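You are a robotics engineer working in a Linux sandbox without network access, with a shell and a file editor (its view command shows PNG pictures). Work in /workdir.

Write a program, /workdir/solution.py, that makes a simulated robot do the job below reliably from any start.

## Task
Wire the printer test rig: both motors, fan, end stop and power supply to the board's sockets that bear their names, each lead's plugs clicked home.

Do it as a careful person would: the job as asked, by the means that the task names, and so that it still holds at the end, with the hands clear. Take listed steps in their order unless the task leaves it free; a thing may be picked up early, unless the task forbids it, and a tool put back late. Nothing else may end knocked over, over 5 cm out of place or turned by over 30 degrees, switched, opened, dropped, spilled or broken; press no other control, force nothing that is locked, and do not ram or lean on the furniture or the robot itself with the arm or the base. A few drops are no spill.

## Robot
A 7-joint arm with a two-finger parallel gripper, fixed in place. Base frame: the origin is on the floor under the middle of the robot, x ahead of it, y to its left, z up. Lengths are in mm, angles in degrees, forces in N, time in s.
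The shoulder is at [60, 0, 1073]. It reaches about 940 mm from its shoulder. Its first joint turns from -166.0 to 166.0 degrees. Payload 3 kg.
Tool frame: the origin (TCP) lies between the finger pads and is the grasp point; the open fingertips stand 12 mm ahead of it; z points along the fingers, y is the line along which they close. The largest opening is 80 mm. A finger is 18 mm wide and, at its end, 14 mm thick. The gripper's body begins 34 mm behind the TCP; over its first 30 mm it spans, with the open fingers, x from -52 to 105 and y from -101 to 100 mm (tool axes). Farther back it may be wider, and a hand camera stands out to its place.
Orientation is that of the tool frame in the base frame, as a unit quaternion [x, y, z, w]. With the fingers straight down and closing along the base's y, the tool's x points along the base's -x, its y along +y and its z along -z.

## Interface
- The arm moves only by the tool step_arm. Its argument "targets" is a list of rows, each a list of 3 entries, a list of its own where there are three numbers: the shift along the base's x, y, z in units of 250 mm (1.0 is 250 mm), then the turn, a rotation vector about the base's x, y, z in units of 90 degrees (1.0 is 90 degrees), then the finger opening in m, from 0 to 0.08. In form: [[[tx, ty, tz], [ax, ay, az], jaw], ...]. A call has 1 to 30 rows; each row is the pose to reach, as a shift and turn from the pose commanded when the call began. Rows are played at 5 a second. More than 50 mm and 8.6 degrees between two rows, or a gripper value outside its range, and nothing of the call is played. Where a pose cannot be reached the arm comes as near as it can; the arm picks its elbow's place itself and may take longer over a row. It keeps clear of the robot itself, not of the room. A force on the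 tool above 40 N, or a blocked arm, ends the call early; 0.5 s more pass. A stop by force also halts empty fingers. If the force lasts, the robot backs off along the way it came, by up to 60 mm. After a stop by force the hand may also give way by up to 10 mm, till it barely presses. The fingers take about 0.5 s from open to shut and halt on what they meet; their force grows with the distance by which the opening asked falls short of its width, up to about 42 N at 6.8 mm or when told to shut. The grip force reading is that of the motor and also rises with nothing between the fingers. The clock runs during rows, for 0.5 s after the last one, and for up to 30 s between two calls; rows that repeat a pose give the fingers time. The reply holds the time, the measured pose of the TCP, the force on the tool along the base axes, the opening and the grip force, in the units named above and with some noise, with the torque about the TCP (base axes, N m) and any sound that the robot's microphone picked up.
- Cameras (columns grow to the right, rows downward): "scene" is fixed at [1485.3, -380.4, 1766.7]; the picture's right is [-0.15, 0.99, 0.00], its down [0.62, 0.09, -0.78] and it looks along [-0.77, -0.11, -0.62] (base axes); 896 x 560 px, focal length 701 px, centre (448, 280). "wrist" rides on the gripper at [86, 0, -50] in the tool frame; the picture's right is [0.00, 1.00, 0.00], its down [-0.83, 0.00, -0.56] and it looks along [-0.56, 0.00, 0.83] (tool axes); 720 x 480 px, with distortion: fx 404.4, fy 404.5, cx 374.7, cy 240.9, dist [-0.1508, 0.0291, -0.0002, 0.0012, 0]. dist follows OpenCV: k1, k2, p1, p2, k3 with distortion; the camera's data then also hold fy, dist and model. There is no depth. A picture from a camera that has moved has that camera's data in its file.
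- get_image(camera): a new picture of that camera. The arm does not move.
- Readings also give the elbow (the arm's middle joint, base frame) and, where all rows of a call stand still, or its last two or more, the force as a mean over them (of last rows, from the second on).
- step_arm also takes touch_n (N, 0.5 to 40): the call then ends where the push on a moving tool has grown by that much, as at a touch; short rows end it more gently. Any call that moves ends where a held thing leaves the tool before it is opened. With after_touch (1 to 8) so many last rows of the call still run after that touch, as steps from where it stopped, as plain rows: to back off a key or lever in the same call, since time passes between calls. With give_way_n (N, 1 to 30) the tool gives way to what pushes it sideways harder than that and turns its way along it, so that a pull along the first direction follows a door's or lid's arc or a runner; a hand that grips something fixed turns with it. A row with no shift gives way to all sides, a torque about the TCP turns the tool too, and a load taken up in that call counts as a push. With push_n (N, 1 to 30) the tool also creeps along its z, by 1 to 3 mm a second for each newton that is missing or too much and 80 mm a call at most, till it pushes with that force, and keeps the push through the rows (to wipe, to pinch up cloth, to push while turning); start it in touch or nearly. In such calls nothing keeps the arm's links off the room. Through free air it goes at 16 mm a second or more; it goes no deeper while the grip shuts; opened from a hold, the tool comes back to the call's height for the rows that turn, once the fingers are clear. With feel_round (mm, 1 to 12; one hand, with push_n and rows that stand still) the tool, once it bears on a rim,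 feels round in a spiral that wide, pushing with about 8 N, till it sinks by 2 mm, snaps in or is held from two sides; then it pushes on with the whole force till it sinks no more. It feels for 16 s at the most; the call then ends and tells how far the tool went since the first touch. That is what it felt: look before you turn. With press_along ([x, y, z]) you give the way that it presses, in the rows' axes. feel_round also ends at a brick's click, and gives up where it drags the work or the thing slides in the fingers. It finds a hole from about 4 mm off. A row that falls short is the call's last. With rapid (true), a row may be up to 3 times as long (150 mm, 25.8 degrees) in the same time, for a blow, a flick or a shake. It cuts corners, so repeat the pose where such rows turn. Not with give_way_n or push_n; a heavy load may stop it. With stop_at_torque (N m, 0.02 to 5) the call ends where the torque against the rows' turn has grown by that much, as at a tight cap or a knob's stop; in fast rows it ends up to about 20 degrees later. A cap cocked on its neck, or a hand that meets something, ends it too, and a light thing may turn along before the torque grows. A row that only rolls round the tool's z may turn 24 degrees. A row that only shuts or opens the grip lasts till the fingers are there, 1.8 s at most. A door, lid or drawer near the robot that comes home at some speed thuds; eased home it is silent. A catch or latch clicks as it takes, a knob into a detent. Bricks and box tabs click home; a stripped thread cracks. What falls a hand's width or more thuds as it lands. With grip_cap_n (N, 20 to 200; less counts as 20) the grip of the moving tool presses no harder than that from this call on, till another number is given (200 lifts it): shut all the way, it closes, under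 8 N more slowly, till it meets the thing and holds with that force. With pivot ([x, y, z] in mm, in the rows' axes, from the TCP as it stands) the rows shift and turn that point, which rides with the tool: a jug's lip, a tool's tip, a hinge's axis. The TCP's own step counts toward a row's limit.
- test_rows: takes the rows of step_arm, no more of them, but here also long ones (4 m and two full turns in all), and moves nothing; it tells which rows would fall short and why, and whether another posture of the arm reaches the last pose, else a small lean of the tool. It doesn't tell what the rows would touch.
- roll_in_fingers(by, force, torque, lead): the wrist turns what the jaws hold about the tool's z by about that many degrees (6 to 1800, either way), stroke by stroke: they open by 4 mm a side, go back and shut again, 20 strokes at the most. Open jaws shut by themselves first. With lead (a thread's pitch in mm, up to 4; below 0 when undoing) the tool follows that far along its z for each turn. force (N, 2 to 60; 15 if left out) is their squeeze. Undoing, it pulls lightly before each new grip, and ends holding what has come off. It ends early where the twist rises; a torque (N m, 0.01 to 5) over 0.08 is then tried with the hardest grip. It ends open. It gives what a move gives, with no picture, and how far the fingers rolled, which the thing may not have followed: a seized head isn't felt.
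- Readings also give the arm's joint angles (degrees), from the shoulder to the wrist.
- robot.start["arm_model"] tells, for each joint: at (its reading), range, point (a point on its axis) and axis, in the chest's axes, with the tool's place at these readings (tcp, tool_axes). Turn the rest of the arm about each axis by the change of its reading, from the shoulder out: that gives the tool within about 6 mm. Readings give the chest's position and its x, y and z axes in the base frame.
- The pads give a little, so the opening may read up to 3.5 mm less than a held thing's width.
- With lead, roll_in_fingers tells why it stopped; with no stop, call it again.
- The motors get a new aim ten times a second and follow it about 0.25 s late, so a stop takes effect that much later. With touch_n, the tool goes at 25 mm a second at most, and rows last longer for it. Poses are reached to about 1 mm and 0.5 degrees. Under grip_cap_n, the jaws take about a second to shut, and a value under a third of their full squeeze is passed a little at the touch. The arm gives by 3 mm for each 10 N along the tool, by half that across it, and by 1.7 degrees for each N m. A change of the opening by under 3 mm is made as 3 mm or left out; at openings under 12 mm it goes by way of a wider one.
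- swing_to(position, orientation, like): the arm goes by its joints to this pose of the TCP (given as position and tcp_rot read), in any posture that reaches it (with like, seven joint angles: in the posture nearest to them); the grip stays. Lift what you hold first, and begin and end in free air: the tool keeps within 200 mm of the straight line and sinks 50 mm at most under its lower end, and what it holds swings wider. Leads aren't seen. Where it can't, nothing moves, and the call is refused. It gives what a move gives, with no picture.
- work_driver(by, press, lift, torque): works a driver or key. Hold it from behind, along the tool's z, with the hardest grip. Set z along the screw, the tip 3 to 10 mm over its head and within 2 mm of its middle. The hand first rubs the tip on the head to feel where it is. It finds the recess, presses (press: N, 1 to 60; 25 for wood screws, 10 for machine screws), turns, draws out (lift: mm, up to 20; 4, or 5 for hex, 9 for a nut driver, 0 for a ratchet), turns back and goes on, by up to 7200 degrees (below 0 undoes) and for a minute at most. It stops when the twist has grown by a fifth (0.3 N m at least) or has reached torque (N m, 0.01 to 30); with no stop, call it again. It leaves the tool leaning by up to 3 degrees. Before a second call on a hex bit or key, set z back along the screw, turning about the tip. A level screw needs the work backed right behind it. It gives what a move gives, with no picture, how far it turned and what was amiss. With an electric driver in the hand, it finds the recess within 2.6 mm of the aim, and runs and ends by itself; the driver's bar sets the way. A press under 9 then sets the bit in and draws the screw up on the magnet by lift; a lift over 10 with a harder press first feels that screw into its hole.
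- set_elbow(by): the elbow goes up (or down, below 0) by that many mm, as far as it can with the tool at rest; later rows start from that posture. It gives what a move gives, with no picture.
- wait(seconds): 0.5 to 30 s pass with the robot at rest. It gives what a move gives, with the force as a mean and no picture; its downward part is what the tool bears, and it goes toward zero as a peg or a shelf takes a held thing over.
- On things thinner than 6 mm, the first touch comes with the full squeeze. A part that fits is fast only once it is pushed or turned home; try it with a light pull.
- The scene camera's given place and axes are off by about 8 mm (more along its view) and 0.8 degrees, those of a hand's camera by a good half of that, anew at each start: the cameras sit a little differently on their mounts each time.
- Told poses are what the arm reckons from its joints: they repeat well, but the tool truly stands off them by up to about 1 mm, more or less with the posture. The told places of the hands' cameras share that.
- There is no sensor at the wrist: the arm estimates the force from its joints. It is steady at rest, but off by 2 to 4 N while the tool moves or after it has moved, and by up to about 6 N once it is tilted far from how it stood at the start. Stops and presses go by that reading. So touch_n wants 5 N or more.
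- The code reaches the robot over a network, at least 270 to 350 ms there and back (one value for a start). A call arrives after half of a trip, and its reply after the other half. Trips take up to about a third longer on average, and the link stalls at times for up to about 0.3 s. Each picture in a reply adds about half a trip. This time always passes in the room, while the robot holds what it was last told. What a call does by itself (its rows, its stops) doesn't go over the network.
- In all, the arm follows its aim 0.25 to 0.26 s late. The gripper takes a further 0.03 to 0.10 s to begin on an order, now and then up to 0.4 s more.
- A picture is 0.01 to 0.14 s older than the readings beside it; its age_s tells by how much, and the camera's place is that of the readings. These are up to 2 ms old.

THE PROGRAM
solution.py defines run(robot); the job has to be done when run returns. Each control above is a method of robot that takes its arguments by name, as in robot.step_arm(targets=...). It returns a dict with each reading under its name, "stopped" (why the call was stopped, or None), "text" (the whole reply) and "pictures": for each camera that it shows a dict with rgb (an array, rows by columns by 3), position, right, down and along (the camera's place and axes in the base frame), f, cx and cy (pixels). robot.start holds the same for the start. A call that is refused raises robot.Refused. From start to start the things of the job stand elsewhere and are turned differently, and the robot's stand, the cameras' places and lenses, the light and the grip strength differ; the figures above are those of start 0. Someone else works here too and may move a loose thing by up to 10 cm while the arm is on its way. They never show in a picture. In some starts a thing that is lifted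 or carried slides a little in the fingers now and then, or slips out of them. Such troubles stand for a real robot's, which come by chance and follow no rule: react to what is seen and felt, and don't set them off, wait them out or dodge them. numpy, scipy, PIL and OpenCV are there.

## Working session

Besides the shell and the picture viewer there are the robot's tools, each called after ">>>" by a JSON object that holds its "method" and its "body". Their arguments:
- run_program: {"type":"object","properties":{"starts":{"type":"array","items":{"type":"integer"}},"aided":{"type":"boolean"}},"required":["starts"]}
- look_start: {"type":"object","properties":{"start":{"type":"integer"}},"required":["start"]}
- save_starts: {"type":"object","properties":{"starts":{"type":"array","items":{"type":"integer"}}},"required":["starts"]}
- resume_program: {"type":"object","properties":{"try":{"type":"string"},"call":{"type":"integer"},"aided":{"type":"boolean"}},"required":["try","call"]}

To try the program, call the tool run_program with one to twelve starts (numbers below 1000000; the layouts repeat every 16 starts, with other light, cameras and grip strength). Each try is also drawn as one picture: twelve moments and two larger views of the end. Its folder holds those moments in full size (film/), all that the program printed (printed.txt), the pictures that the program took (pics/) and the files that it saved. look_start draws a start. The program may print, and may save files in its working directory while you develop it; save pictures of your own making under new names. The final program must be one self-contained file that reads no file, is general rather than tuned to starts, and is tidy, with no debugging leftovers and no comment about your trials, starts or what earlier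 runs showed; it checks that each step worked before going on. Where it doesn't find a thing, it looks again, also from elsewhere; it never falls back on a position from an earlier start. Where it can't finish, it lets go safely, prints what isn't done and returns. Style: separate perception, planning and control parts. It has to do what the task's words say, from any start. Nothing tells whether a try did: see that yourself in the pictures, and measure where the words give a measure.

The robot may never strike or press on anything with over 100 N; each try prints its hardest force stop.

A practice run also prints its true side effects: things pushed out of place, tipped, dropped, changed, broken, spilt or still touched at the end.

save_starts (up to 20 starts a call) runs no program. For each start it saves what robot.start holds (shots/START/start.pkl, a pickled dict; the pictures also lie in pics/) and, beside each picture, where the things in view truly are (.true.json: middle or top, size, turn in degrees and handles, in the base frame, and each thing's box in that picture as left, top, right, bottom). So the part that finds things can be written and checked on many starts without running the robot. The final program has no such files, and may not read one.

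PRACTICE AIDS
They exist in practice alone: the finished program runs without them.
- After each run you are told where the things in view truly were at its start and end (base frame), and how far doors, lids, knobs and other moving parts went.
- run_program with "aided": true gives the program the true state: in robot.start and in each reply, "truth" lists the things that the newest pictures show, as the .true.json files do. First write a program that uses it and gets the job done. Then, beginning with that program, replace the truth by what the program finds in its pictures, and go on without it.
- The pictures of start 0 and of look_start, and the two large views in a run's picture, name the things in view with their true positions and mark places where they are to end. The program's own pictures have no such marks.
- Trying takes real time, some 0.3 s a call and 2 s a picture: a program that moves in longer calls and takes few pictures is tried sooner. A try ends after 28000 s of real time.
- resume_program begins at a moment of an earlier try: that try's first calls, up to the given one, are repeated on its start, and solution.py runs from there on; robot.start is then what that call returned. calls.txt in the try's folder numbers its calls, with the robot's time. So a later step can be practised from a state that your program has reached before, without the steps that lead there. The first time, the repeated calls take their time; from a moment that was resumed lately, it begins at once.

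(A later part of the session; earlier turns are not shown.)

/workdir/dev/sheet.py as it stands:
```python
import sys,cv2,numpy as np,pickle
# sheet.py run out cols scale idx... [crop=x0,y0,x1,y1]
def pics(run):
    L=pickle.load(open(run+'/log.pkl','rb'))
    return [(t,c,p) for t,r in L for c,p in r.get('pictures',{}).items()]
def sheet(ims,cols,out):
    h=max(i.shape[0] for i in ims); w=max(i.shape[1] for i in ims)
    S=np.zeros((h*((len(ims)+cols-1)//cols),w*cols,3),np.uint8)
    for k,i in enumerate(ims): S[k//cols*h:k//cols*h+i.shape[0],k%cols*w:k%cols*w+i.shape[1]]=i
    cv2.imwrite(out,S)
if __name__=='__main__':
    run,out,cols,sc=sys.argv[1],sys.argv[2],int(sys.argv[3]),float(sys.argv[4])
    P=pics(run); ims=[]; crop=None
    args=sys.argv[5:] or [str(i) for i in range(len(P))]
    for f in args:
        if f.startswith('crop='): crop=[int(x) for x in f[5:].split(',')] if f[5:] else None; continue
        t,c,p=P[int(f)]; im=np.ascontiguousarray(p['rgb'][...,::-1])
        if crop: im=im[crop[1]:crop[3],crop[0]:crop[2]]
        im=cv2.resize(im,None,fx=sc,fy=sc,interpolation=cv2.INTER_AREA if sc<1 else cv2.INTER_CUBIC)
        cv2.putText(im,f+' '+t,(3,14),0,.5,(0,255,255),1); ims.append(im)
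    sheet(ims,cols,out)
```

```bash
cd /workdir && cat src/b1_percept.py && cat src/b3_held.py
```

```text
# ======================================================================================================
# Perception
# ======================================================================================================

BENCH_HEIGHT = 880                              # only where the search for the rig begins


def ramp(value, lo, hi):
    return np.clip((value - lo) / (hi - lo), 0, 1)


class View:
    """A picture with its camera, placed in the working frame."""

    def __init__(self, picture, frame=Pose(), mount=Pose(), gains=(1, 1, 1), hand=None):
        u, _, vt = np.linalg.svd(np.array([picture['right'], picture['down'], picture['along']]).T)
        self.told = Pose(u @ vt, picture['position'])
        self.pose = frame.inv @ self.told @ mount
        self.focal = np.array([picture['f'], picture.get('fy', picture['f'])])
        self.centre = np.array([picture['cx'], picture['cy']])
        self.dist = np.asarray(picture.get('dist', np.zeros(5)), float)
        self.rgb = np.asarray(picture['rgb'], np.float32) * np.float32(gains)
        self.size = np.array(self.rgb.shape[1::-1])
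        self.maps = {}
        self.free = np.ones(self.rgb.shape[:2], np.float32)
        if hand is not None:
            self.hide_fingers(*hand)

    def hide_fingers(self, tool, opening):
        links = [box(-12, 12, opening / 2, opening / 2 + 45, -45, -16) * [1, side, 1] for side in (1, -1)]
        for block in finger_blocks(opening) + links:
            outline = cv2.convexHull(np.int32(self.project(tool(skin(np.sort(block, axis=0), 8)))))
            cv2.fillConvexPoly(self.free, outline, 0)
        self.free = cv2.erode(self.free, np.ones((9, 9), np.uint8))

    def pixels_of(self, local):
        """Where points of the camera's own frame show."""
        x, y = (local[..., k] / np.maximum(local[..., 2], 1.0) for k in (0, 1))
        k1, k2, p1, p2, k3 = self.dist
        r = np.minimum(x * x + y * y, 2.5)
        gain = 1 + r * (k1 + r * (k2 + r * k3))
        bent = [x * gain + 2 * p1 * x * y + p2 * (r + 2 * x * x), y * gain + p1 * (r + 2 * y * y) + 2 * p2 * x * y]
        return np.stack(bent, -1) * self.focal + self.centre

    def project(self, points):
        return self.pixels_of(self.pose.inv(points))

    def rays(self, pixels):
        matrix = np.array([[self.focal[0], 0, self.centre[0]], [0, self.focal[1], self.centre[1]], [0, 0, 1]])
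        flat = cv2.undistortPointsIter(np.asarray(pixels, float).reshape(-1, 1, 2), matrix, self.dist, None, None,
                                       (cv2.TERM_CRITERIA_COUNT, 12, 0))[:, 0]
        rays = np.c_[flat, np.ones(len(flat))] @ self.pose.R.T
        return rays / norm(rays, axis=1, keepdims=True)

    def scale(self, point):
        """Pixels to the millimetre at that point."""
        return self.focal[0] / max(1.0, self.pose.inv(point)[2])

    def shows(self, points, border=5):
        pixels = self.project(points)
        return ((pixels > border) & (pixels < self.size - border)).all(-1)

    @staticmethod
    def read(image, pixels):
        flat = np.float32(pixels).reshape(-1, 2)
        padded = np.resize(flat, (len(flat) // 1000 + 1, 1000, 2))
        values = cv2.remap(image, padded, None, cv2.INTER_LINEAR).reshape(-1, *image.shape[2:])
        return values[:len(flat)].reshape(pixels.shape[:-1] + image.shape[2:])

    def sample(self, image, points):
        return self.read(image, self.project(points))

    def colour(self, name):
        """How much each pixel looks like that colour, from 0 to 1."""
        if name not in self.maps:
            soft = cv2.GaussianBlur(self.rgb, (0, 0), 0.7)
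            hue, _, value = cv2.split(cv2.cvtColor(soft, cv2.COLOR_RGB2HSV))
            vivid = (value - soft.min(2)) / (value + 6)
            light = value / np.median(value)

            def near(middle, half):
                return ramp(abs(wrap(hue - middle)), half + 6, half - 6)

            self.maps = {
                'red': near(358, 17) * ramp(vivid, 0.36, 0.58),
                'yellow': near(46, 14) * ramp(vivid, 0.54, 0.72),
                'green': near(130, 45) * ramp(vivid, 0.2, 0.4),
                'blue': near(220, 28) * ramp(vivid, 0.3, 0.52),
                'white': ramp(vivid, 0.25, 0.15) * ramp(light, 0.55, 0.8),
                'black': ramp(light, 0.5, 0.25) * ramp(vivid, 0.7, 0.45),
                'board': near(150, 50) * ramp(vivid, 0.1, 0.25) * ramp(light, 1.3, 0.9),
            }
        return self.maps[name]


# ---- the rig

def top_points(block, step, inset=0.0):
    x, y = (np.linspace(lo + inset, hi - inset, max(2, int((hi - lo) / step))) for lo, hi in block.T[:2])
    return np.stack(np.meshgrid(x, y, block[1, 2]), -1).reshape(-1, 3)


def rig_marks():
    """Points of the rig, in groups: the colour that they have and the group's weight."""
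    def tops(colour):
        return np.concatenate([top_points(PARTS[n], 9, 1.5) for n, s in SOCKETS.items() if s.colour == colour])

    board = PARTS['board']
    around = top_points(board + [[-16, -16, 0], [16, 16, 0]], 12)
    return [('board', top_points(board, 14, 6), 1.5), ('board', around[box_distance(around, board) > 10], -1.0),
            ('red', tops('red'), 1.0), ('yellow', tops('yellow'), 1.0), ('white', tops('white'), 1.0),
            ('white', top_points(PARTS['supply'], 20, 5), 0.7), ('black', top_points(PARTS['fan'], 12, 5), 0.5)]


RIG_MARKS = rig_marks()


def rig_pose(x, y, z, yaw):
    return Pose(turn(Z, yaw), (x, y, z))


def rig_search(view, around, reach, steps, blur):
    """The best (x, y, z, yaw) of the rig on a grid, and its score."""
    axes = [middle + np.arange(-half, half + 1e-6, step) for middle, half, step in zip(around, reach, steps)]
    places = np.stack(np.meshgrid(*axes[:3]), -1).reshape(-1, 1, 3)
    sigma = blur * view.scale(around[:3])
    maps = {name: cv2.GaussianBlur(view.colour(name), (0, 0), sigma) for name, _, _ in RIG_MARKS}
    scores = np.array([sum(weight * view.sample(maps[name], places + points @ turn(Z, yaw).T).mean(1)
                           for name, points, weight in RIG_MARKS) for yaw in axes[3]])
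    i, j = np.unravel_index(np.argmax(scores), scores.shape)
    return np.r_[places[j, 0], axes[3][i]], scores[i, j]


def spot_rig(view):
    """The rig's rough (x, y, z, yaw) in the base frame from one picture, or None."""
    x, y = np.meshgrid(np.arange(-300, 1100, 5.0), np.arange(-1000, 1000, 5.0))
    plan = view.sample(view.colour('board'), np.stack([x, y, np.full_like(x, BENCH_HEIGHT + 15)], -1))
    plan = cv2.GaussianBlur(plan, (0, 0), 6) - cv2.GaussianBlur(plan, (0, 0), 16)
    found = []
    for _ in range(4):
        k = np.unravel_index(np.argmax(plan), plan.shape)
        guess, _ = rig_search(view, [x[k], y[k], BENCH_HEIGHT, 0], (32, 32, 0, 180), (8, 8, 1, 8), 5)
        found.append(rig_search(view, guess, (9, 9, 20, 6), (3, 3, 10, 2), 2))
        plan[np.hypot(x - x[k], y - y[k]) < 90] = -1
    guess, score = max(found, key=lambda f: f[1])
    return guess if score > 2.7 else None


def find_mouth(view, name, place, reach):
    """The middle of a socket's mouth near that place, on the level of it, or None."""
    step, socket = 0.25, SOCKETS[name]
    def grid(half):
        return np.meshgrid(*(np.arange(-round(h / step), round(h / step) + 1) * step for h in half), indexing='ij')

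    x, y = grid((7, 8.75))
    outside = np.maximum(abs(x) - socket.mouth[0] / 2, abs(y) - socket.mouth[1] / 2)
    template = np.float32(ramp(outside, -0.5, 0.8))
    x, y = grid((7 + reach, 8.75 + reach))
    points = place(np.stack([x, y, np.zeros_like(x)], -1) + socket.top)
    if not view.shows(points).all():
        return None
    mix = {'white': (0.3, 0.4, 0.3), 'red': (1, -0.7, 0), 'yellow': (0.5, 0.5, -0.9)}[socket.colour]
    match = cv2.matchTemplate(view.sample(view.rgb, points) @ np.float32(mix), template, cv2.TM_CCOEFF_NORMED)
    i, j = np.unravel_index(np.argmax(match), match.shape)
    if match[i, j] < 0.72 or not (0 < i < match.shape[0] - 1 and 0 < j < match.shape[1] - 1):
        return None
    shift = [k + (a - c) / (2 * (a - 2 * b + c)) for k, (a, b, c) in ((i, match[i - 1:i + 2, j]), (j, match[i, j - 1:j + 2]))]
    return place(np.r_[np.array(shift) * step - reach, 0] + socket.top)


def survey_rig(pictures, guess):
    """The rig's frame, the hand camera's error on its mount and its colour gains; None if they don't fit."""
    views = [View(picture) for picture in pictures]
    places = [rig_pose(*rig_search(view, guess, (24, 24, 12, 3), (3, 3, 12, 1.5), 2)[0]) for view in views]
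    state = np.r_[guess, np.zeros(6)]
    for reach in (7, 3):
        seen = []
        for view, place in zip(views, places):
            for name, socket in SOCKETS.items():
                mouth = find_mouth(view, name, place, reach)
                if mouth is not None:
                    seen.append((view, socket, view.project(mouth)))
        if len(seen) < 4 * len(views):
            return None

        def misses(s):
            rig, mount = rig_pose(*s[:4]), Pose.of(s[4:])
            return np.concatenate([view.pixels_of((view.told @ mount).inv(rig(socket.top))) - pixel
                                   for view, socket, pixel in seen] + [s[4:7] / 30, s[7:] / 3])

        fit = least_squares(misses, state, loss='soft_l1', f_scale=0.4)
        state = fit.x
        places = [rig_pose(*state[:4])] * len(views)
        for view in views:
            view.pose = view.told @ Pose.of(state[4:])
    if np.median(abs(fit.fun)) > 0.6:
        return None
    rims = [view.sample(view.rgb, places[0](socket.top + np.array([[-5.8, 0, 0], [5.8, 0, 0]])))
            for view, socket, _ in seen if socket.colour == 'white']
    rims = np.concatenate(rims)
    tint = np.median(rims / rims.mean(1, keepdims=True), 0)
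    return places[0], Pose.of(state[4:]), 1 / tint


# ---- a plug between the pads

def held_outline(view, tool, model, held, width):
    """Points on a held plug's outline (tool frame), their outward directions in the picture and their radii."""
    cores = held(model.cores[:3])
    outlines = view.project(tool(cores))
    scale = view.scale(tool(held.p))
    rows = []
    for k, (core, outline) in enumerate(zip(cores, outlines)):
        order = cv2.convexHull(np.float32(outline), returnPoints=False)[:, 0]
        for i, j in zip(order, np.roll(order, -1)):
            edge = outline[j] - outline[i]
            along = np.linspace(0.08, 0.92, int(norm(edge) / 4) + 1)[:, None]
            if len(along) < 2:
                continue
            normal = edge[::-1] * [1, -1] / norm(edge)
            pixels = outline[i] + along * edge + normal * model.radii[k] * scale
            bare = np.all([outline_distance(pixels, outlines[m]) > (model.radii[m] + 0.4) * scale
                           for m in range(3) if m != k], 0)
            rows += [(*point, *normal, model.radii[k]) for point in (core[i] + along * (core[j] - core[i]))[bare]]
    rows = np.array(rows)
    pinched = (abs(rows[:, 0]) < 9) & (rows[:, 2] < 12)
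    half = np.where(pinched, width / 2 - rows[:, 5], np.inf)
    middle = held(PLUG_MIDDLE)[1]
    rows[:, 1] = np.clip(rows[:, 1], middle - half, middle + half)
    return rows[:, :3], rows[:, 3:5], rows[:, 5]


def slipped(held, x, y, z, degrees):
    """A held plug after a shift and a turn about its middle."""
    R = turn(Y, degrees)
    middle = held(PLUG_MIDDLE)
    return Pose(R, middle + [x, y, z] - R @ middle) @ held


def find_held(view, tool, lead, expected, width, doubt):
    """The pose of the plug in the tool frame, which may be off the expected one by about doubt (mm)."""
    model = PlugModel(lead)
    light = np.sqrt(view.rgb + 8)

    def edge_strength(sigma):
        soft = cv2.GaussianBlur(light, (0, 0), sigma)
        slopes = np.dstack([cv2.Sobel(soft, cv2.CV_32F, 1, 0), cv2.Sobel(soft, cv2.CV_32F, 0, 1)]) * sigma / 8

        def across(pixels, normals):
            return norm(view.read(slopes[..., :3].copy(), pixels) * normals[..., :1]
                        + view.read(slopes[..., 3:].copy(), pixels) * normals[..., 1:], axis=-1)
        return across

    def shown(points, normals, radii):
        local = view.pose.inv(tool(points))
        return view.pixels_of(local) + normals * (radii * view.focal[0] / local[..., 2])[..., None]

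    across, colour = edge_strength(1.6), view.colour(lead.colour)
    shifts = np.stack(np.meshgrid(np.arange(-9, 9.1, 1.0), np.arange(-1.5, 1.6, 0.5), np.arange(-9, 9.1, 0.75)), -1)
    shifts = shifts.reshape(-1, 1, 3)
    inside = np.concatenate([skin(box(-5, 5, -3, 3, -17, -3), 5), skin(box(-1, 1, -1, 1, 1, 5), 2)])
    best = []
    for degrees in np.arange(-36, 37, 4):
        held = slipped(expected, 0, 0, 0, degrees)
        points, normals, radii = held_outline(view, tool, model, held, width)
        strength = across(shown(points + shifts, normals, radii), normals)
        score = np.mean(strength / (strength + 0.35), 1) + 0.25 * view.sample(colour, tool(held(inside) + shifts)).mean(1)
        score -= 0.012 * np.log1p((norm(shifts[:, 0], axis=1) ** 2 + (degrees / 4) ** 2) / doubt ** 2)
        best.append((score.max(), *shifts[np.argmax(score), 0], degrees))
    state = np.array(max(best)[1:])

    across, steps = edge_strength(0.9), np.arange(-3, 3.01, 0.25)
    for _ in range(3):
        held = slipped(expected, *state)
        points, normals, radii = held_outline(view, tool, model, held, width)
        pixels = shown(points, normals, radii)
        strength = across(pixels[:, None] + steps[:, None] * normals[:, None], normals[:, None])
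        peak = np.argmax(strength * (1 - 0.03 * steps ** 2), 1)
        height = strength[np.arange(len(peak)), peak]
        weight = (abs(steps[peak]) < 2.9) * height / (height + 0.3)
        edges, own = pixels + steps[peak, None] * normals, held.inv(points)

        def misses(s):
            off = ((shown(slipped(expected, *s)(own), normals, radii) - edges) * normals).sum(1)
            return np.r_[off * weight, s / [doubt, 2, doubt, 4 * doubt] * 0.5]

        fit = least_squares(misses, state, loss='soft_l1', f_scale=0.4)
        state = fit.x
    on_edges = (abs(fit.fun[:-4]) < 0.8 * weight) & (height > 0.15)
    return Sighting(slipped(expected, *state), on_edges.mean())
```

```bash
cd /workdir && cat src/b2_plugs.py && ls runs && cat dev/lib.py dev/sh.py dev/t9.py
```

```text
# ---- loose plugs

Sighting = namedtuple('Sighting', 'pose score')

LOOKALIKES = {colour: [PARTS[n] for n, s in SOCKETS.items() if s.colour == colour] for colour in ('red', 'yellow', 'white')}
LOOKALIKES['red'] += [PARTS['switch board']]
LOOKALIKES['white'] += [PARTS[n] for n in ('supply', 'left motor', 'right motor', 'heat sinks')] + LABELS
LOOKALIKES['green'] = [PARTS['board']] + [PARTS[n] + [[39, -2, 0], [2, 2, 2]] for n in ('left motor', 'right motor')]
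LOOKALIKES['blue'] = []


def first_hit(origin, rays, blocks):
    """How far each ray goes till it meets one of the boxes."""
    hit = np.full(len(rays), np.inf)
    for block in blocks:
        t = (block[:, None] - origin) / np.where(rays == 0, 1e-9, rays)
        near, far = t.min(0).max(1), t.max(0).min(1)
        hit = np.minimum(hit, np.where((near < far) & (near > 0), near, np.inf))
    return hit


def blobs(view, colour):
    """Rays to the patches of that colour that have about a plug's size; cords are too thin to count."""
    ahead = view.pose.R[:, 2]
    scale = view.scale(view.pose.p + ahead * (view.pose.p[2] - 20) / max(0.4, -ahead[2]))
    disc = cv2.getStructuringElement(cv2.MORPH_ELLIPSE, (int(3.3 * scale) * 2 + 1,) * 2)
    mask = cv2.morphologyEx(np.uint8(view.colour(colour) * view.free > 0.5), cv2.MORPH_CLOSE, np.ones((3, 3), np.uint8))
    _, _, stats, middles = cv2.connectedComponentsWithStats(cv2.morphologyEx(mask, cv2.MORPH_OPEN, disc))
    area = stats[:, cv2.CC_STAT_AREA] / scale ** 2
    middles = middles[(area > 50) & (area < 1800)]
    return view.rays(middles) if len(middles) else np.zeros((0, 3))


def plug_places(views, colour):
    """Places above the bench where two views agree on a plug-sized patch of that colour."""
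    rays = [blobs(view, colour) for view in views]
    found = []
    for i, j in itertools.combinations(range(len(views)), 2):
        a, b = views[i].pose.p, views[j].pose.p
        for u, v in itertools.product(rays[i], rays[j]):
            s, t = np.linalg.lstsq(np.c_[u, -v], b - a, rcond=None)[0]
            place, gap = (a + s * u + b + t * v) / 2, norm(a + s * u - b - t * v)
            inside = any(box_distance(place, block) < 2.5 for block in LOOKALIKES[colour])
            if gap < 5 and min(s, t) > 60 and -8 < place[2] < 130 and not inside:
                found.append((gap - norm(a - b) / 50, place))
    places = []
    for _, place in sorted(found, key=lambda f: f[0]):
        if all(norm(place - other) > 11 for other in places):
            places.append(place)
    return places


def outline_distance(pixels, points):
    """About how far each pixel lies outside the convex outline of the points."""
    hull = points[cv2.convexHull(np.float32(points), returnPoints=False)[:, 0]]
    edges = np.roll(hull, -1, 0) - hull
    normals = edges[:, ::-1] * [1, -1] / (norm(edges, axis=1, keepdims=True) + 1e-9)
    return (normals @ pixels.T - (hull * normals).sum(1)[:, None]).max(0)


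class PlugModel:
    """A plug as rounded boxes: body, nose, black strain relief and the cord's beginning."""

    def __init__(self, lead):
        parts = [(PLUG_BODY, 1.0), (nose_box(lead) + [[0, 0, -2], [0, 0, 0]], 0.7),
                 (PLUG_RELIEF, 1.5), (box(-1.75, 1.75, -1.75, 1.75, -33, -26), 0.9)]
        self.cores = np.array([corners(block + [[r], [-r]]) for block, r in parts])
        self.radii = np.array([r for _, r in parts])
        self.colour = lead.colour


class Patch:
    """The part of a view round a place, for comparing with a plug's outline."""

    def __init__(self, view, place, model, mm):
        self.view, self.model, self.scale = view, model, view.scale(place)
        self.soft = max(1.2, mm * self.scale)
        steps = np.arange(-27, 27.1, mm) * self.scale
        pixels = np.stack(np.meshgrid(steps, steps), -1).reshape(-1, 2)
        self.pixels = pixels[norm(pixels, axis=1) < 27.1 * self.scale] + view.project(place)
        rays, origin = view.rays(self.pixels), view.pose.p
        solid = first_hit(origin, rays, PARTS.values())
        alike = first_hit(origin, rays, [block + [[-1], [1]] for block in LOOKALIKES[model.colour]])
        usable = (solid > norm(place - origin) - 6) & ~(np.isfinite(alike) & (alike <= solid))
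        self.weight = view.read(view.free, self.pixels) * usable
        self.colour, self.black = (view.read(view.colour(name), self.pixels) for name in (model.colour, 'black'))

    def draw(self, pose, grow=0.0):
        """Where the lead's colour and the black should show."""
        outlines = self.view.project(pose(self.model.cores))
        body, nose, relief, cord = (ramp(outline_distance(self.pixels, points) - (r + grow) * self.scale, self.soft, -self.soft)
                                    for points, r in zip(outlines, self.model.radii))
        solid = np.maximum(body, nose)
        if pose.R[:, 2] @ (pose.p - self.view.pose.p) > 0:
            return np.maximum(solid * (1 - relief), cord), relief * (1 - cord)
        return np.maximum(solid, cord * (1 - relief)), relief * (1 - solid)

    def misses(self, pose):
        colour, black = self.draw(pose)
        return np.r_[(colour - self.colour) * self.weight, 0.7 * black * (1 - self.black) * self.weight]

    def agreement(self, pose):
        """The share of the plug that is in sight, and how well its outline fits there (1 at best)."""
        inner, wide = self.draw(pose, -0.5)[0], sum(self.draw(pose, 3.0))
        ring = np.clip(wide - sum(self.draw(pose, 0.7)), 0, 1) * self.weight
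        seen = inner * self.weight
        return seen.sum() / (inner.sum() + 1), seen @ self.colour / (seen.sum() + 1) - ring @ self.colour / (ring.sum() + 1)


def plug_turns():
    """A coarse spread of the ways that a plug can be turned."""
    for dip, count in ((-30, 12), (0, 18), (25, 16), (50, 12), (75, 6)):
        for yaw, roll in itertools.product(np.arange(count) * 360 / count, (90, 45, 0, -45)):
            yield turn(Z, yaw) @ turn(Y, 90 + dip) @ turn(Z, roll)


PLUG_TURNS = list(plug_turns())


def settle(patches, pose, rounds):
    """The pose near that one whose outline fits the patches best, and what is left of the misfit."""
    middle = pose(PLUG_MIDDLE)

    def moved(six):
        R = turn(six[3:], 5) @ pose.R
        return Pose(R, middle + six[:3] - R @ PLUG_MIDDLE)

    def misses(six):
        trial = moved(six)
        sunk = min(0.0, trial(corners(PLUG_BODY))[:, 2].min() + 0.5)
        return np.concatenate([patch.misses(trial) for patch in patches] + [[sunk], six * 0.03])

    six, miss = np.zeros(6), misses(np.zeros(6))
    for _ in range(rounds):
        slope = np.array([(misses(six + step) - miss) / 0.15 for step in np.eye(6) * 0.15])
        step = np.linalg.solve(slope @ slope.T + 0.3 * np.eye(6), -slope @ miss)
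        tries = [(misses(six + step * k), six + step * k) for k in (2.0, 1.0, 0.4)]
        better, there = min(tries, key=lambda t: t[0] @ t[0])
        if better @ better > miss @ miss - 0.02:
            break
        miss, six = better, there
    return moved(six), miss @ miss


def refine_plug(views, lead, pose):
    """A plug's pose from the views that show it, starting at that pose."""
    model, middle = PlugModel(lead), pose(PLUG_MIDDLE)
    patches = [Patch(view, middle, model, 0.6) for view in views if view.shows(middle)]
    pose, _ = settle(patches, pose, 8)
    fits = [fit for share, fit in (patch.agreement(pose) for patch in patches) if share > 0.5]
    return Sighting(pose, (np.mean(fits) + min(fits)) / 2 if len(fits) > 1 else 0.0)


def fit_plug(views, lead, place):
    """The plug at about that place, whichever way it is turned."""
    model = PlugModel(lead)
    patches = [Patch(view, place, model, 1.3) for view in views if view.shows(place)]
    poses = [Pose(R, place - R @ (PLUG_MIDDLE + Z)) for R in PLUG_TURNS]
    costs = [sum(norm(patch.misses(pose)) ** 2 for patch in patches) for pose in poses]
    starts = []
    for k in np.argsort(costs):
        if all(norm(poses[k].R[:, 2] - s.R[:, 2]) > 0.6 or abs(poses[k].R[:, 0] @ s.R[:, 0]) < 0.8 for s in starts):
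            starts.append(poses[k])
            if len(starts) == 6:
                break
    pose, _ = min((settle(patches, start, 8) for start in starts), key=lambda fit: fit[1])
    return refine_plug(views, lead, pose)


def find_plugs(views, lead, taken=()):
    """The loose plugs of that lead that the views show; those in the sockets named are left out."""
    found = []
    for place in plug_places(views, lead.colour)[:8]:
        known = [seated(name) for name in taken] + [s.pose for s in found]
        if all(norm(place - pose(PLUG_MIDDLE)) > 14 for pose in known) and colour_fill(views, lead.colour, place) > 0.6:
            sighting = fit_plug(views, lead, place)
            if sighting.score > 0.55:
                found.append(sighting)
    return sorted(found, key=lambda s: -s.score)[:2]


def colour_fill(views, colour, place):
    """How much of that colour the views show round a place."""
    ball = place + corners(box(-2.5, 2.5, -2.5, 2.5, -2.5, 2.5))
    return np.mean([view.sample(view.colour(colour), ball).mean() for view in views
                    if view.sample(view.free, place[None])[0] > 0.5] or [0])


def leads_near(views, plug):
    """Points round a plug, clear of it, that all views show in a lead's colour: cords and other plugs."""
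    middle = plug(PLUG_MIDDLE)
    side, up = np.arange(-40, 40, 2.0), np.arange(max(2, middle[2] - 14), middle[2] + 12, 3.0)
    points = np.stack(np.meshgrid(middle[0] + side, middle[1] + side, up), -1).reshape(-1, 3)
    points = points[box_distance(plug.inv(points), box(-8, 8, -5.5, 5.5, -34, 7)) > 3.5]
    for block in PARTS.values():
        points = points[box_distance(points, block) > 1.5]
    views = [view for view in views if view.shows(middle, 30)]
    for view in views:
        own = view.project(plug(corners(box(-8, 8, -5.5, 5.5, -20, 7))))
        points = points[outline_distance(view.project(points), own) > view.scale(middle)]
    hits = [np.min([view.sample(np.maximum(view.colour(lead.colour), 1 - view.free), points) for view in views], 0)
            for lead in LEADS]
    return points[np.max(hits, 0) > 0.6]


def is_seated(views, lead, socket):
    """Whether the views show a plug of the lead in that socket."""
    plug = seated(socket)
    body = plug(skin(box(-5, 5, -3, 3, -17, -6), 3))
    views = [view for view in views if view.shows(body).all() and view.sample(view.free, body).min() > 0.5]
    fills = [view.sample(view.colour(lead.colour), body).mean() for view in views]
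    mouths = sum(find_mouth(view, socket, Pose(), 2) is not None for view in views)
    return len(views) > 1 and np.median(fills) > 0.45 and mouths < 2
002_start4
003_start4
004_start7
005_start4
006_start4
007_start4
008_start4
009_start4
010_start4
011_start4
012_start4
013_start1
013_start4
014_start7
015_start7
016_start10
017_start4
017_start7
018_start4
018_start7
019_start7
import sys,os,glob,json,pickle,time
sys.path.insert(0,'/workdir/dev')
DBG={}
for _f in sorted(glob.glob('/workdir/src/*.py')): exec(compile(open(_f).read(),_f,'exec'))
from sheet import sheet,pics
np.set_printoptions(precision=2,suppress=True,linewidth=200)
def bgr(v): return np.ascontiguousarray(np.clip(v.rgb,0,255).astype(np.uint8)[...,::-1])
def overlay(v,lead,pose,half=30,size=200,txt=''):
    m=PlugModel(lead); c=v.project(pose(PLUG_MIDDLE)); h=half*v.scale(pose(PLUG_MIDDLE)); k=size/(2*h)
    M=np.array([[k,0,size/2-k*c[0]],[0,k,size/2-k*c[1]]]); im=cv2.warpAffine(bgr(v),M,(size,size),flags=cv2.INTER_CUBIC)
    for b in (PLUG_BODY,nose_box(lead)):
        q=v.project(pose(corners(b)))@M[:,:2].T+M[:,2]
        for i in range(8):
            for j in (1,2,4):
                if not i&j: cv2.line(im,tuple(np.int32(q[i]*16)),tuple(np.int32(q[i|j]*16)),(255,255,0),1,cv2.LINE_AA,4)
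    cv2.putText(im,txt,(2,12),0,.4,(0,255,255)); return im
def load(run):
    a,_,b=str(run).partition('.'); run=sorted(glob.glob(f'/workdir/runs/{int(a):03d}_start'+(b or '*')))[0]; L=pickle.load(open(run+'/log.pkl','rb'))
    return L
def vw(e):
    p=dict(e['pic']); p['rgb']=cv2.imdecode(p['rgb'],1)
    if e['cam']=='scene': return View(p,Pose(*e['frame']))
    return View(p,Pose(*e['frame']),Pose(*e['mount']),e['gains'],(Pose(*e['tool']),e['width']))
LEAD={l.colour:l for l in LEADS}
# sh.py run cols scale idx...   (h = all held overlays, p = all plug overlays)
from lib import *
L=load(sys.argv[1]); cols=int(sys.argv[2]); sc=float(sys.argv[3]); ims=[]
for a in sys.argv[4:]:
    if a=='h':
        for i,e in enumerate(L):
            if 'held' in e: c,ex,p,d,s=e['held']; ims.append(overlay(vw(e),LEAD[c],Pose(*e['tool'])@Pose(*p),25,int(300*sc),f'{i} {s:.2f} {stand_angle(Pose(*p)):.0f}'))
    elif a=='p':
        for i,e in enumerate(L):
            for c,p,s in e.get('plugs',[]): ims.append(overlay(vw(L[i-1]),LEAD[c],Pose(*p),40,int(300*sc),f'{i} {s:.2f}'))
    else:
        e=L[int(a)]; v=vw(e); im=bgr(v)
        if e['cam']=='scene':
            c=v.project(np.array([30,0,30.])).astype(int); im=cv2.resize(cv2.getRectSubPix(im,(360,240),(float(c[0]),float(c[1]))),(720,480),interpolation=cv2.INTER_CUBIC)
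        im=cv2.resize(im,None,fx=sc,fy=sc,interpolation=cv2.INTER_AREA if sc<1 else cv2.INTER_CUBIC); cv2.putText(im,f"{a} {e['step']}",(3,14),0,.5,(0,255,255)); ims.append(im)
sheet(ims,cols,'/workdir/v/a.png')
from lib import *
L=load(sys.argv[1]); ims=[]
for i in map(int,sys.argv[2:]):
    e=L[i]; v=vw(e); k=2.6; x0,y0=310,215
    im=cv2.resize((255*(bgr(v)[y0:480,x0:440]/255.)**0.7).astype(np.uint8),None,fx=k,fy=k,interpolation=cv2.INTER_CUBIC)
    c,ex,p,d,s=e['held']; P=Pose(*e['tool'])@Pose(*p)
    for b in (PLUG_BODY,nose_box(LEAD[c]),PLUG_RELIEF):
        for q in (v.project(P(corners(b)))-[x0,y0]+.5)*k-.5: cv2.circle(im,tuple(np.int32(q*16)),24,(255,255,0),-1,cv2.LINE_AA,4)
    cv2.putText(im,str(i),(3,14),0,.5,(0,255,255)); ims.append(im)
sheet(ims,len(ims),'/workdir/v/b.png')
```

```bash
cd /workdir && cat dev/x5.py && cut -c1-170 runs/019_start7/printed.txt | head -120
```

```text
def _run(robot):
    job=Job(robot); a=job.arm
    job.find_rig()
    job.lead=LEADS[4]; s='board END STOP'; job.place=np.array([30,-330,0.])
    job.pick(s); job.stand_up(s)
    above=job.home(s)+Z*20; a.follow([],jaw=0)
    job.carry_hanging(above,np.array(PARKING[s][0],float))
    mouth=find_mouth(job.measure(1.0),s,Pose(),3); home=job.home(s)+Y*(mouth[1]-SOCKETS[s].top[1]); print('mouth',mouth-SOCKETS[s].top,'home',home.p)
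    def probe(dx,dy):
        h=home+[dx,dy,0]
        job.go(Pose(h.R,[*a.aim.p[:2],h.p[2]+9.5]),h+Z*9.5,h+Z*3,mm=2.5,rest=2)
        r=a.pose.p-h.p; print(f'  probe {dx} {dy}: z {r[2]:.1f} xy',r[:2],'F',a.force); return r[2]
    xs=[0,1,-1,2,-2,3,-3,4,-4]; zs=[probe(x,0) for x in xs]; bx=xs[int(np.argmin(zs))]
    ys=[0,.5,-.5,1,-1,1.5,-1.5]; zs=[probe(bx,y) for y in ys]; by=ys[int(np.argmin(zs))]
    job.move(home+Z*20,mm=5); job.measure(1.0)
    G['step']='insert'
    print('push',bx,by,job.push(home+[bx,by,0])); job.plan.plugged.add(s); job.release()
    job.wire(LEADS[4])
[0|0] find_rig red 
   rig [613.2 -54.4 879.7] -0.02 mount [ 6.5 -0.8  4.9] [-0.34, -0.24, 0.24] [0.9599999785423279, 0.9900000095367432, 1.059999942779541]
[10|17] pick white board END STOP
   #7 plug [ -16.2 -349.8    7.1] dir 162 dip 0 roll 6 sc 0.92 err [-0.6  1.   1.5] 0
   #7 plug [ -29.5 -395.2    7.4] dir 165 dip -2 roll 5 sc 0.86 err [-0.9  0.5  1.8] 2
   grasp [-18.2  -0.    0. ] [ -13.3 -350.7   13. ] open 30 w 16.0 cost 1.8 others 145
   grasp [-15.1 -10.    0. ] [ -25.4 -396.3   14.3] open 30 w 16.0 cost 2.0 others 80
   took w 15.3 f 18.4 off [-0.4 -0.1  0. ]
   #9 held [2.3 1.5 6.9] 92 sc 0.77 w 15.3 exp [2.6 6.1] 90 true [1.1 0.5 6.6] [90, 90]
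[23|36] stand_up white board END STOP
   walls [(4.7, [-1.0, -118.0, 24.0], 90), (5.3, [63.0, -94.0, 24.0], 90)]
   #10 held [-3.8 -0.4 10.8] 22 sc 0.58 w 15.6 exp [-1.9 10.9] 17 true [-4.3 -0.9  8.9] [22, 20]
   #11 held [-5.2  0.4 11.6] 23 sc 0.67 w 15.6 exp [-3.8 10.8] 22 true [-3.6 -0.4 10.5] [27, 19]
mouth [0.2 0.1 0. ] home [ -9.3 -33.3  43.9]
  probe 0 0: z 5.9 xy [-0.2 -0.3] F [-3.1  0.5  6.4]
  probe 1 0: z 5.0 xy [ 0.3 -0. ] F [-0.6 -0.7  4. ]
  probe -1 0: z 6.0 xy [-0.3  0.5] F [-2.8 -0.2  6.3]
  probe 2 0: z 5.1 xy [-0.5 -0.2] F [-1.7 -1.   3.8]
  probe -2 0: z 5.9 xy [-0.3 -0.2] F [-2.2 -1.6  6.5]
  probe 3 0: z 4.8 xy [-0.  -0.3] F [-2.3 -1.2  4.6]
  probe -3 0: z 5.8 xy [-0.   0.3] F [-2.1 -2.   8. ]
  probe 4 0: z 5.2 xy [-0.5  0.1] F [-1.8 -0.8  4.6]
  probe -4 0: z 5.8 xy [ 0.2 -0. ] F [-1.5 -0.9  7.4]
  probe 3 0: z 4.6 xy [ 0.5 -0.3] F [-0.  -0.9  5.3]
  probe 3 0.5: z 5.1 xy [ 0.3 -0. ] F [ 1.2 -0.8  5.4]
  probe 3 -0.5: z 4.4 xy [0.4 0.4] F [-1.5 -1.9  6.4]
  probe 3 1: z 5.7 xy [0.1 0.2] F [-3.9 -1.2  7. ]
  probe 3 -1: z 4.6 xy [0.5 0.1] F [-2.1 -0.7  4.2]
  probe 3 1.5: z 5.5 xy [-0.4 -0.1] F [-3.6 -0.8  6.5]
  probe 3 -1.5: z 4.7 xy [0.4 0.2] F [ 0.8 -0.6  4.3]
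   #12 held [-6.3  1.  10.7] 26 sc 0.66 w 15.6 exp [-5.2 11.6] 23 true [-4.3 -0.   8.8] [29, 17]
     [55] [ -6.1 -34.   46.9] F [-2.  -1.3 11. ] w 15.6 17.5  
     [56] [ -6.  -33.7  45.7] F [-3.5 -1.2 16.5] w 15.6 16.9  
     [57] [ -6.3 -33.7  42.5] F [-2.6 -0.4 15. ] w 15.6 17.5  snap
push 3 -0.5 True
[61|140] pick white END STOP
   #15 plug [  51.9 -186.7    7.9] dir -102 dip 14 roll 2 sc 0.91 err [-0.   0.5  0.1] 3
   grasp [ 87.6 -10.   -0. ] [  52.6 -182.8   14.4] open 31 w 16.0 cost 2.6 others 175
   took w 15.3 f 18.6 off [-0.3 -0.   0.2]
   #17 held [4.2 0.1 7.1] 78 sc 0.55 w 15.3 exp [2.6 7.5] 67 true [ 5.9 -0.4  7.9] [70, 90]
[74|160] stand_up white END STOP
   walls [(0.2, [-1.0, -118.0, 24.0], 90), (1.4, [63.0, -94.0, 24.0], 90)]
   #18 held [-1.4  0.  11.8] -4 sc 0.73 w 15.3 exp [ 0.3 10.7] 17 true [-1.5  0.3 11.7] [43, -1]
[79|174] insert white END STOP
   #19 held [-3.6  1.2 13.6] -6 sc 0.55 w 15.3 exp [-1.4 11.8] -4 true [-1.6  0.7 11.6] [0, -8]
   mouth [0.2 0.  0. ]
     [85] [  -2.2 -129.1   52.4] F [-1.7  1.6 12.8] w 15.3 16.5  
     [86] [  -1.  -129.2   51.7] F [ 0.2  2.9 17.3] w 15.3 16.6  
     [87] [   0.3 -129.    50.6] F [ 0.4  2.9 20.8] w 15.6 16.9  
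     [88] [   0.6 -129.2   49.8] F [ 2.2  1.1 21.6] w 15.6 17.8  
     [89] [   0.9 -129.1   48.7] F [ 2.4  1.4 21.5] w 15.6 16.9  
     [93] [  -0.4 -128.7   48.6] F [-2.6  0.5  7.7] w 15.6 16.7  
     [94] [   0.1 -128.8   48.4] F [-2.7  1.5 15.2] w 15.6 17.5  
     [95] [   1.7 -128.9   47.7] F [-1.2  1.8 17.9] w 15.6 16.9  
     [96] [   2.8 -128.9   46.6] F [ 1.3  2.3 20.2] w 15.6 17.6  
     [97] [   3.4 -128.9   45.9] F [ 2.7  1.  21.1] w 15.6 17.1  
     [102] [  -6.8 -129.1   42.4] F [-7.2  0.5  7. ] w 15.6 16.4  
     [103] [  -6.4 -129.3   41.8] F [-8.5  1.1 13.9] w 15.6 17.0  
     [104] [  -5.3 -129.2   41.2] F [-7.8  1.8 19.1] w 15.6 17.1  
     [105] [  -4.5 -129.3   41. ] F [-6.   2.2 22.1] w 15.6 17.1  
     [110] [   1.8 -129.1   45.2] F [-4.3 -0.1  9.8] w 15.6 17.6  
     [111] [   3.4 -129.4   44.1] F [-3.4 -0.3 14.8] w 15.6 17.5  
     [112] [   4.  -129.4   43.5] F [-0.4 -1.3 18.1] w 15.6 16.5  
     [113] [   5.2 -129.5   42.6] F [ 1.6 -1.2 19.6] w 15.6 16.6  
     [120] [  -6.7 -129.5   37.4] F [-6.3  0.1 14.4] w 15.6 17.6  
     [121] [  -6.7 -129.5   37.3] F [-8.9  0.9 20.8] w 15.6 17.0  
end stop lead: the plug did not click home
[123|258] put_down white 
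[129|272] pick white END STOP
   #22 plug [  31.  -195.     9.9] dir -148 dip 8 roll 41 sc 0.92 err [-0.3  1.3 -0.8] 6
   grasp [42.5 -0.   8. ] [  34.3 -194.3   18.7] open 39 w 16.0 cost 9.8 others 386
   took w 17.4 f 18.7 off [ 0.5 -0.4  0.3]
end stop lead: the fingers did not close squarely on the plug
[144|298] pick white END STOP
   #26 plug [  31.  -193.6   10.2] dir -147 dip 9 roll 40 sc 0.92 err [-0.2  0.7 -0.5] 7
   grasp [43.5 -0.   8. ] [  34.3 -192.7   18.7] open 38 w 16.0 cost 9.1 others 337
   took w 17.7 f 18.7 off [-0.4 -0.3 -0.1]
end stop lead: the fingers did not close squarely on the plug
[159|323] pick white END STOP
   #30 plug [  30.9 -193.1   10.5] dir -147 dip 8 roll 41 sc 0.92 err [-0.4  1.2 -0.2] 7
   grasp [42.9 -0.   8. ] [  34.1 -192.3   18.7] open 39 w 16.0 cost 9.6 others 325
   took w 17.7 f 19.1 off [-0.4 -0.3  0.4]
end stop lead: the fingers did not close squarely on the plug
[174|349] pick white END STOP
   #34 plug [  31.2 -191.8   10.6] dir -149 dip 9 roll 41 sc 0.92 err [-0.1  0.5 -0. ] 7
   grasp [41.4 -0.   8. ] [  34.5 -191.1   19.2] open 39 w 16.0 cost 9.8 others 256
   took w 17.4 f 19.3 off [-0.1  0.1  0.6]
end stop lead: the fingers did not close squarely on the plug
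[189|374] pick white END STOP
   #38 plug [  31.4 -190.2   10.6] dir -149 dip 9 roll 42 sc 0.91 err [ 0.1  1.1 -0.1] 7
   grasp [40.7 -0.   8. ] [  34.6 -189.6   19.1] open 39 w 16.0 cost 9.9 others 193
   took w 17.7 f 19.0 off [-0.8 -0.   0.6]
end stop lead: the fingers did not close squarely on the plug
[204|401] pick white END STOP
   #42 plug [  30.  -189.9   10.3] dir -150 dip 9 roll 42 sc 0.92 err [-0.3  0.4 -0.4] 7
   grasp [39.9 -0.   8. ] [  33.3 -189.4   19.1] open 39 w 16.0 cost 9.9 others 190
   took w 17.7 f 19.0 off [-0.5 -0.1  0.9]
end stop lead: the fingers did not close squarely on the plug
Traceback (most recent call last):
  File "solution.py", line 1517, in _t2
    try: _t(j,*a)
         ~~^^^^^^
  File "solution.py", line 1265, in take
    raise Setback('the fingers did not close squarely on the plug')
<run_path>.Setback: the fingers did not close squarely on the plug

During handling of the above exception, another exception occurred:

Traceback (most recent call last):
  File "solution.py", line 1417, in wire
    self.let_go()
    ~~~~~~~~~~~^^
  File "solution.py", line 1524, in _lg2
    if G['setbacks']>MAXSET: raise Enough()
                             ^^^^^^^^^^^^^^
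<run_path>.Enough
cpu 32 
```

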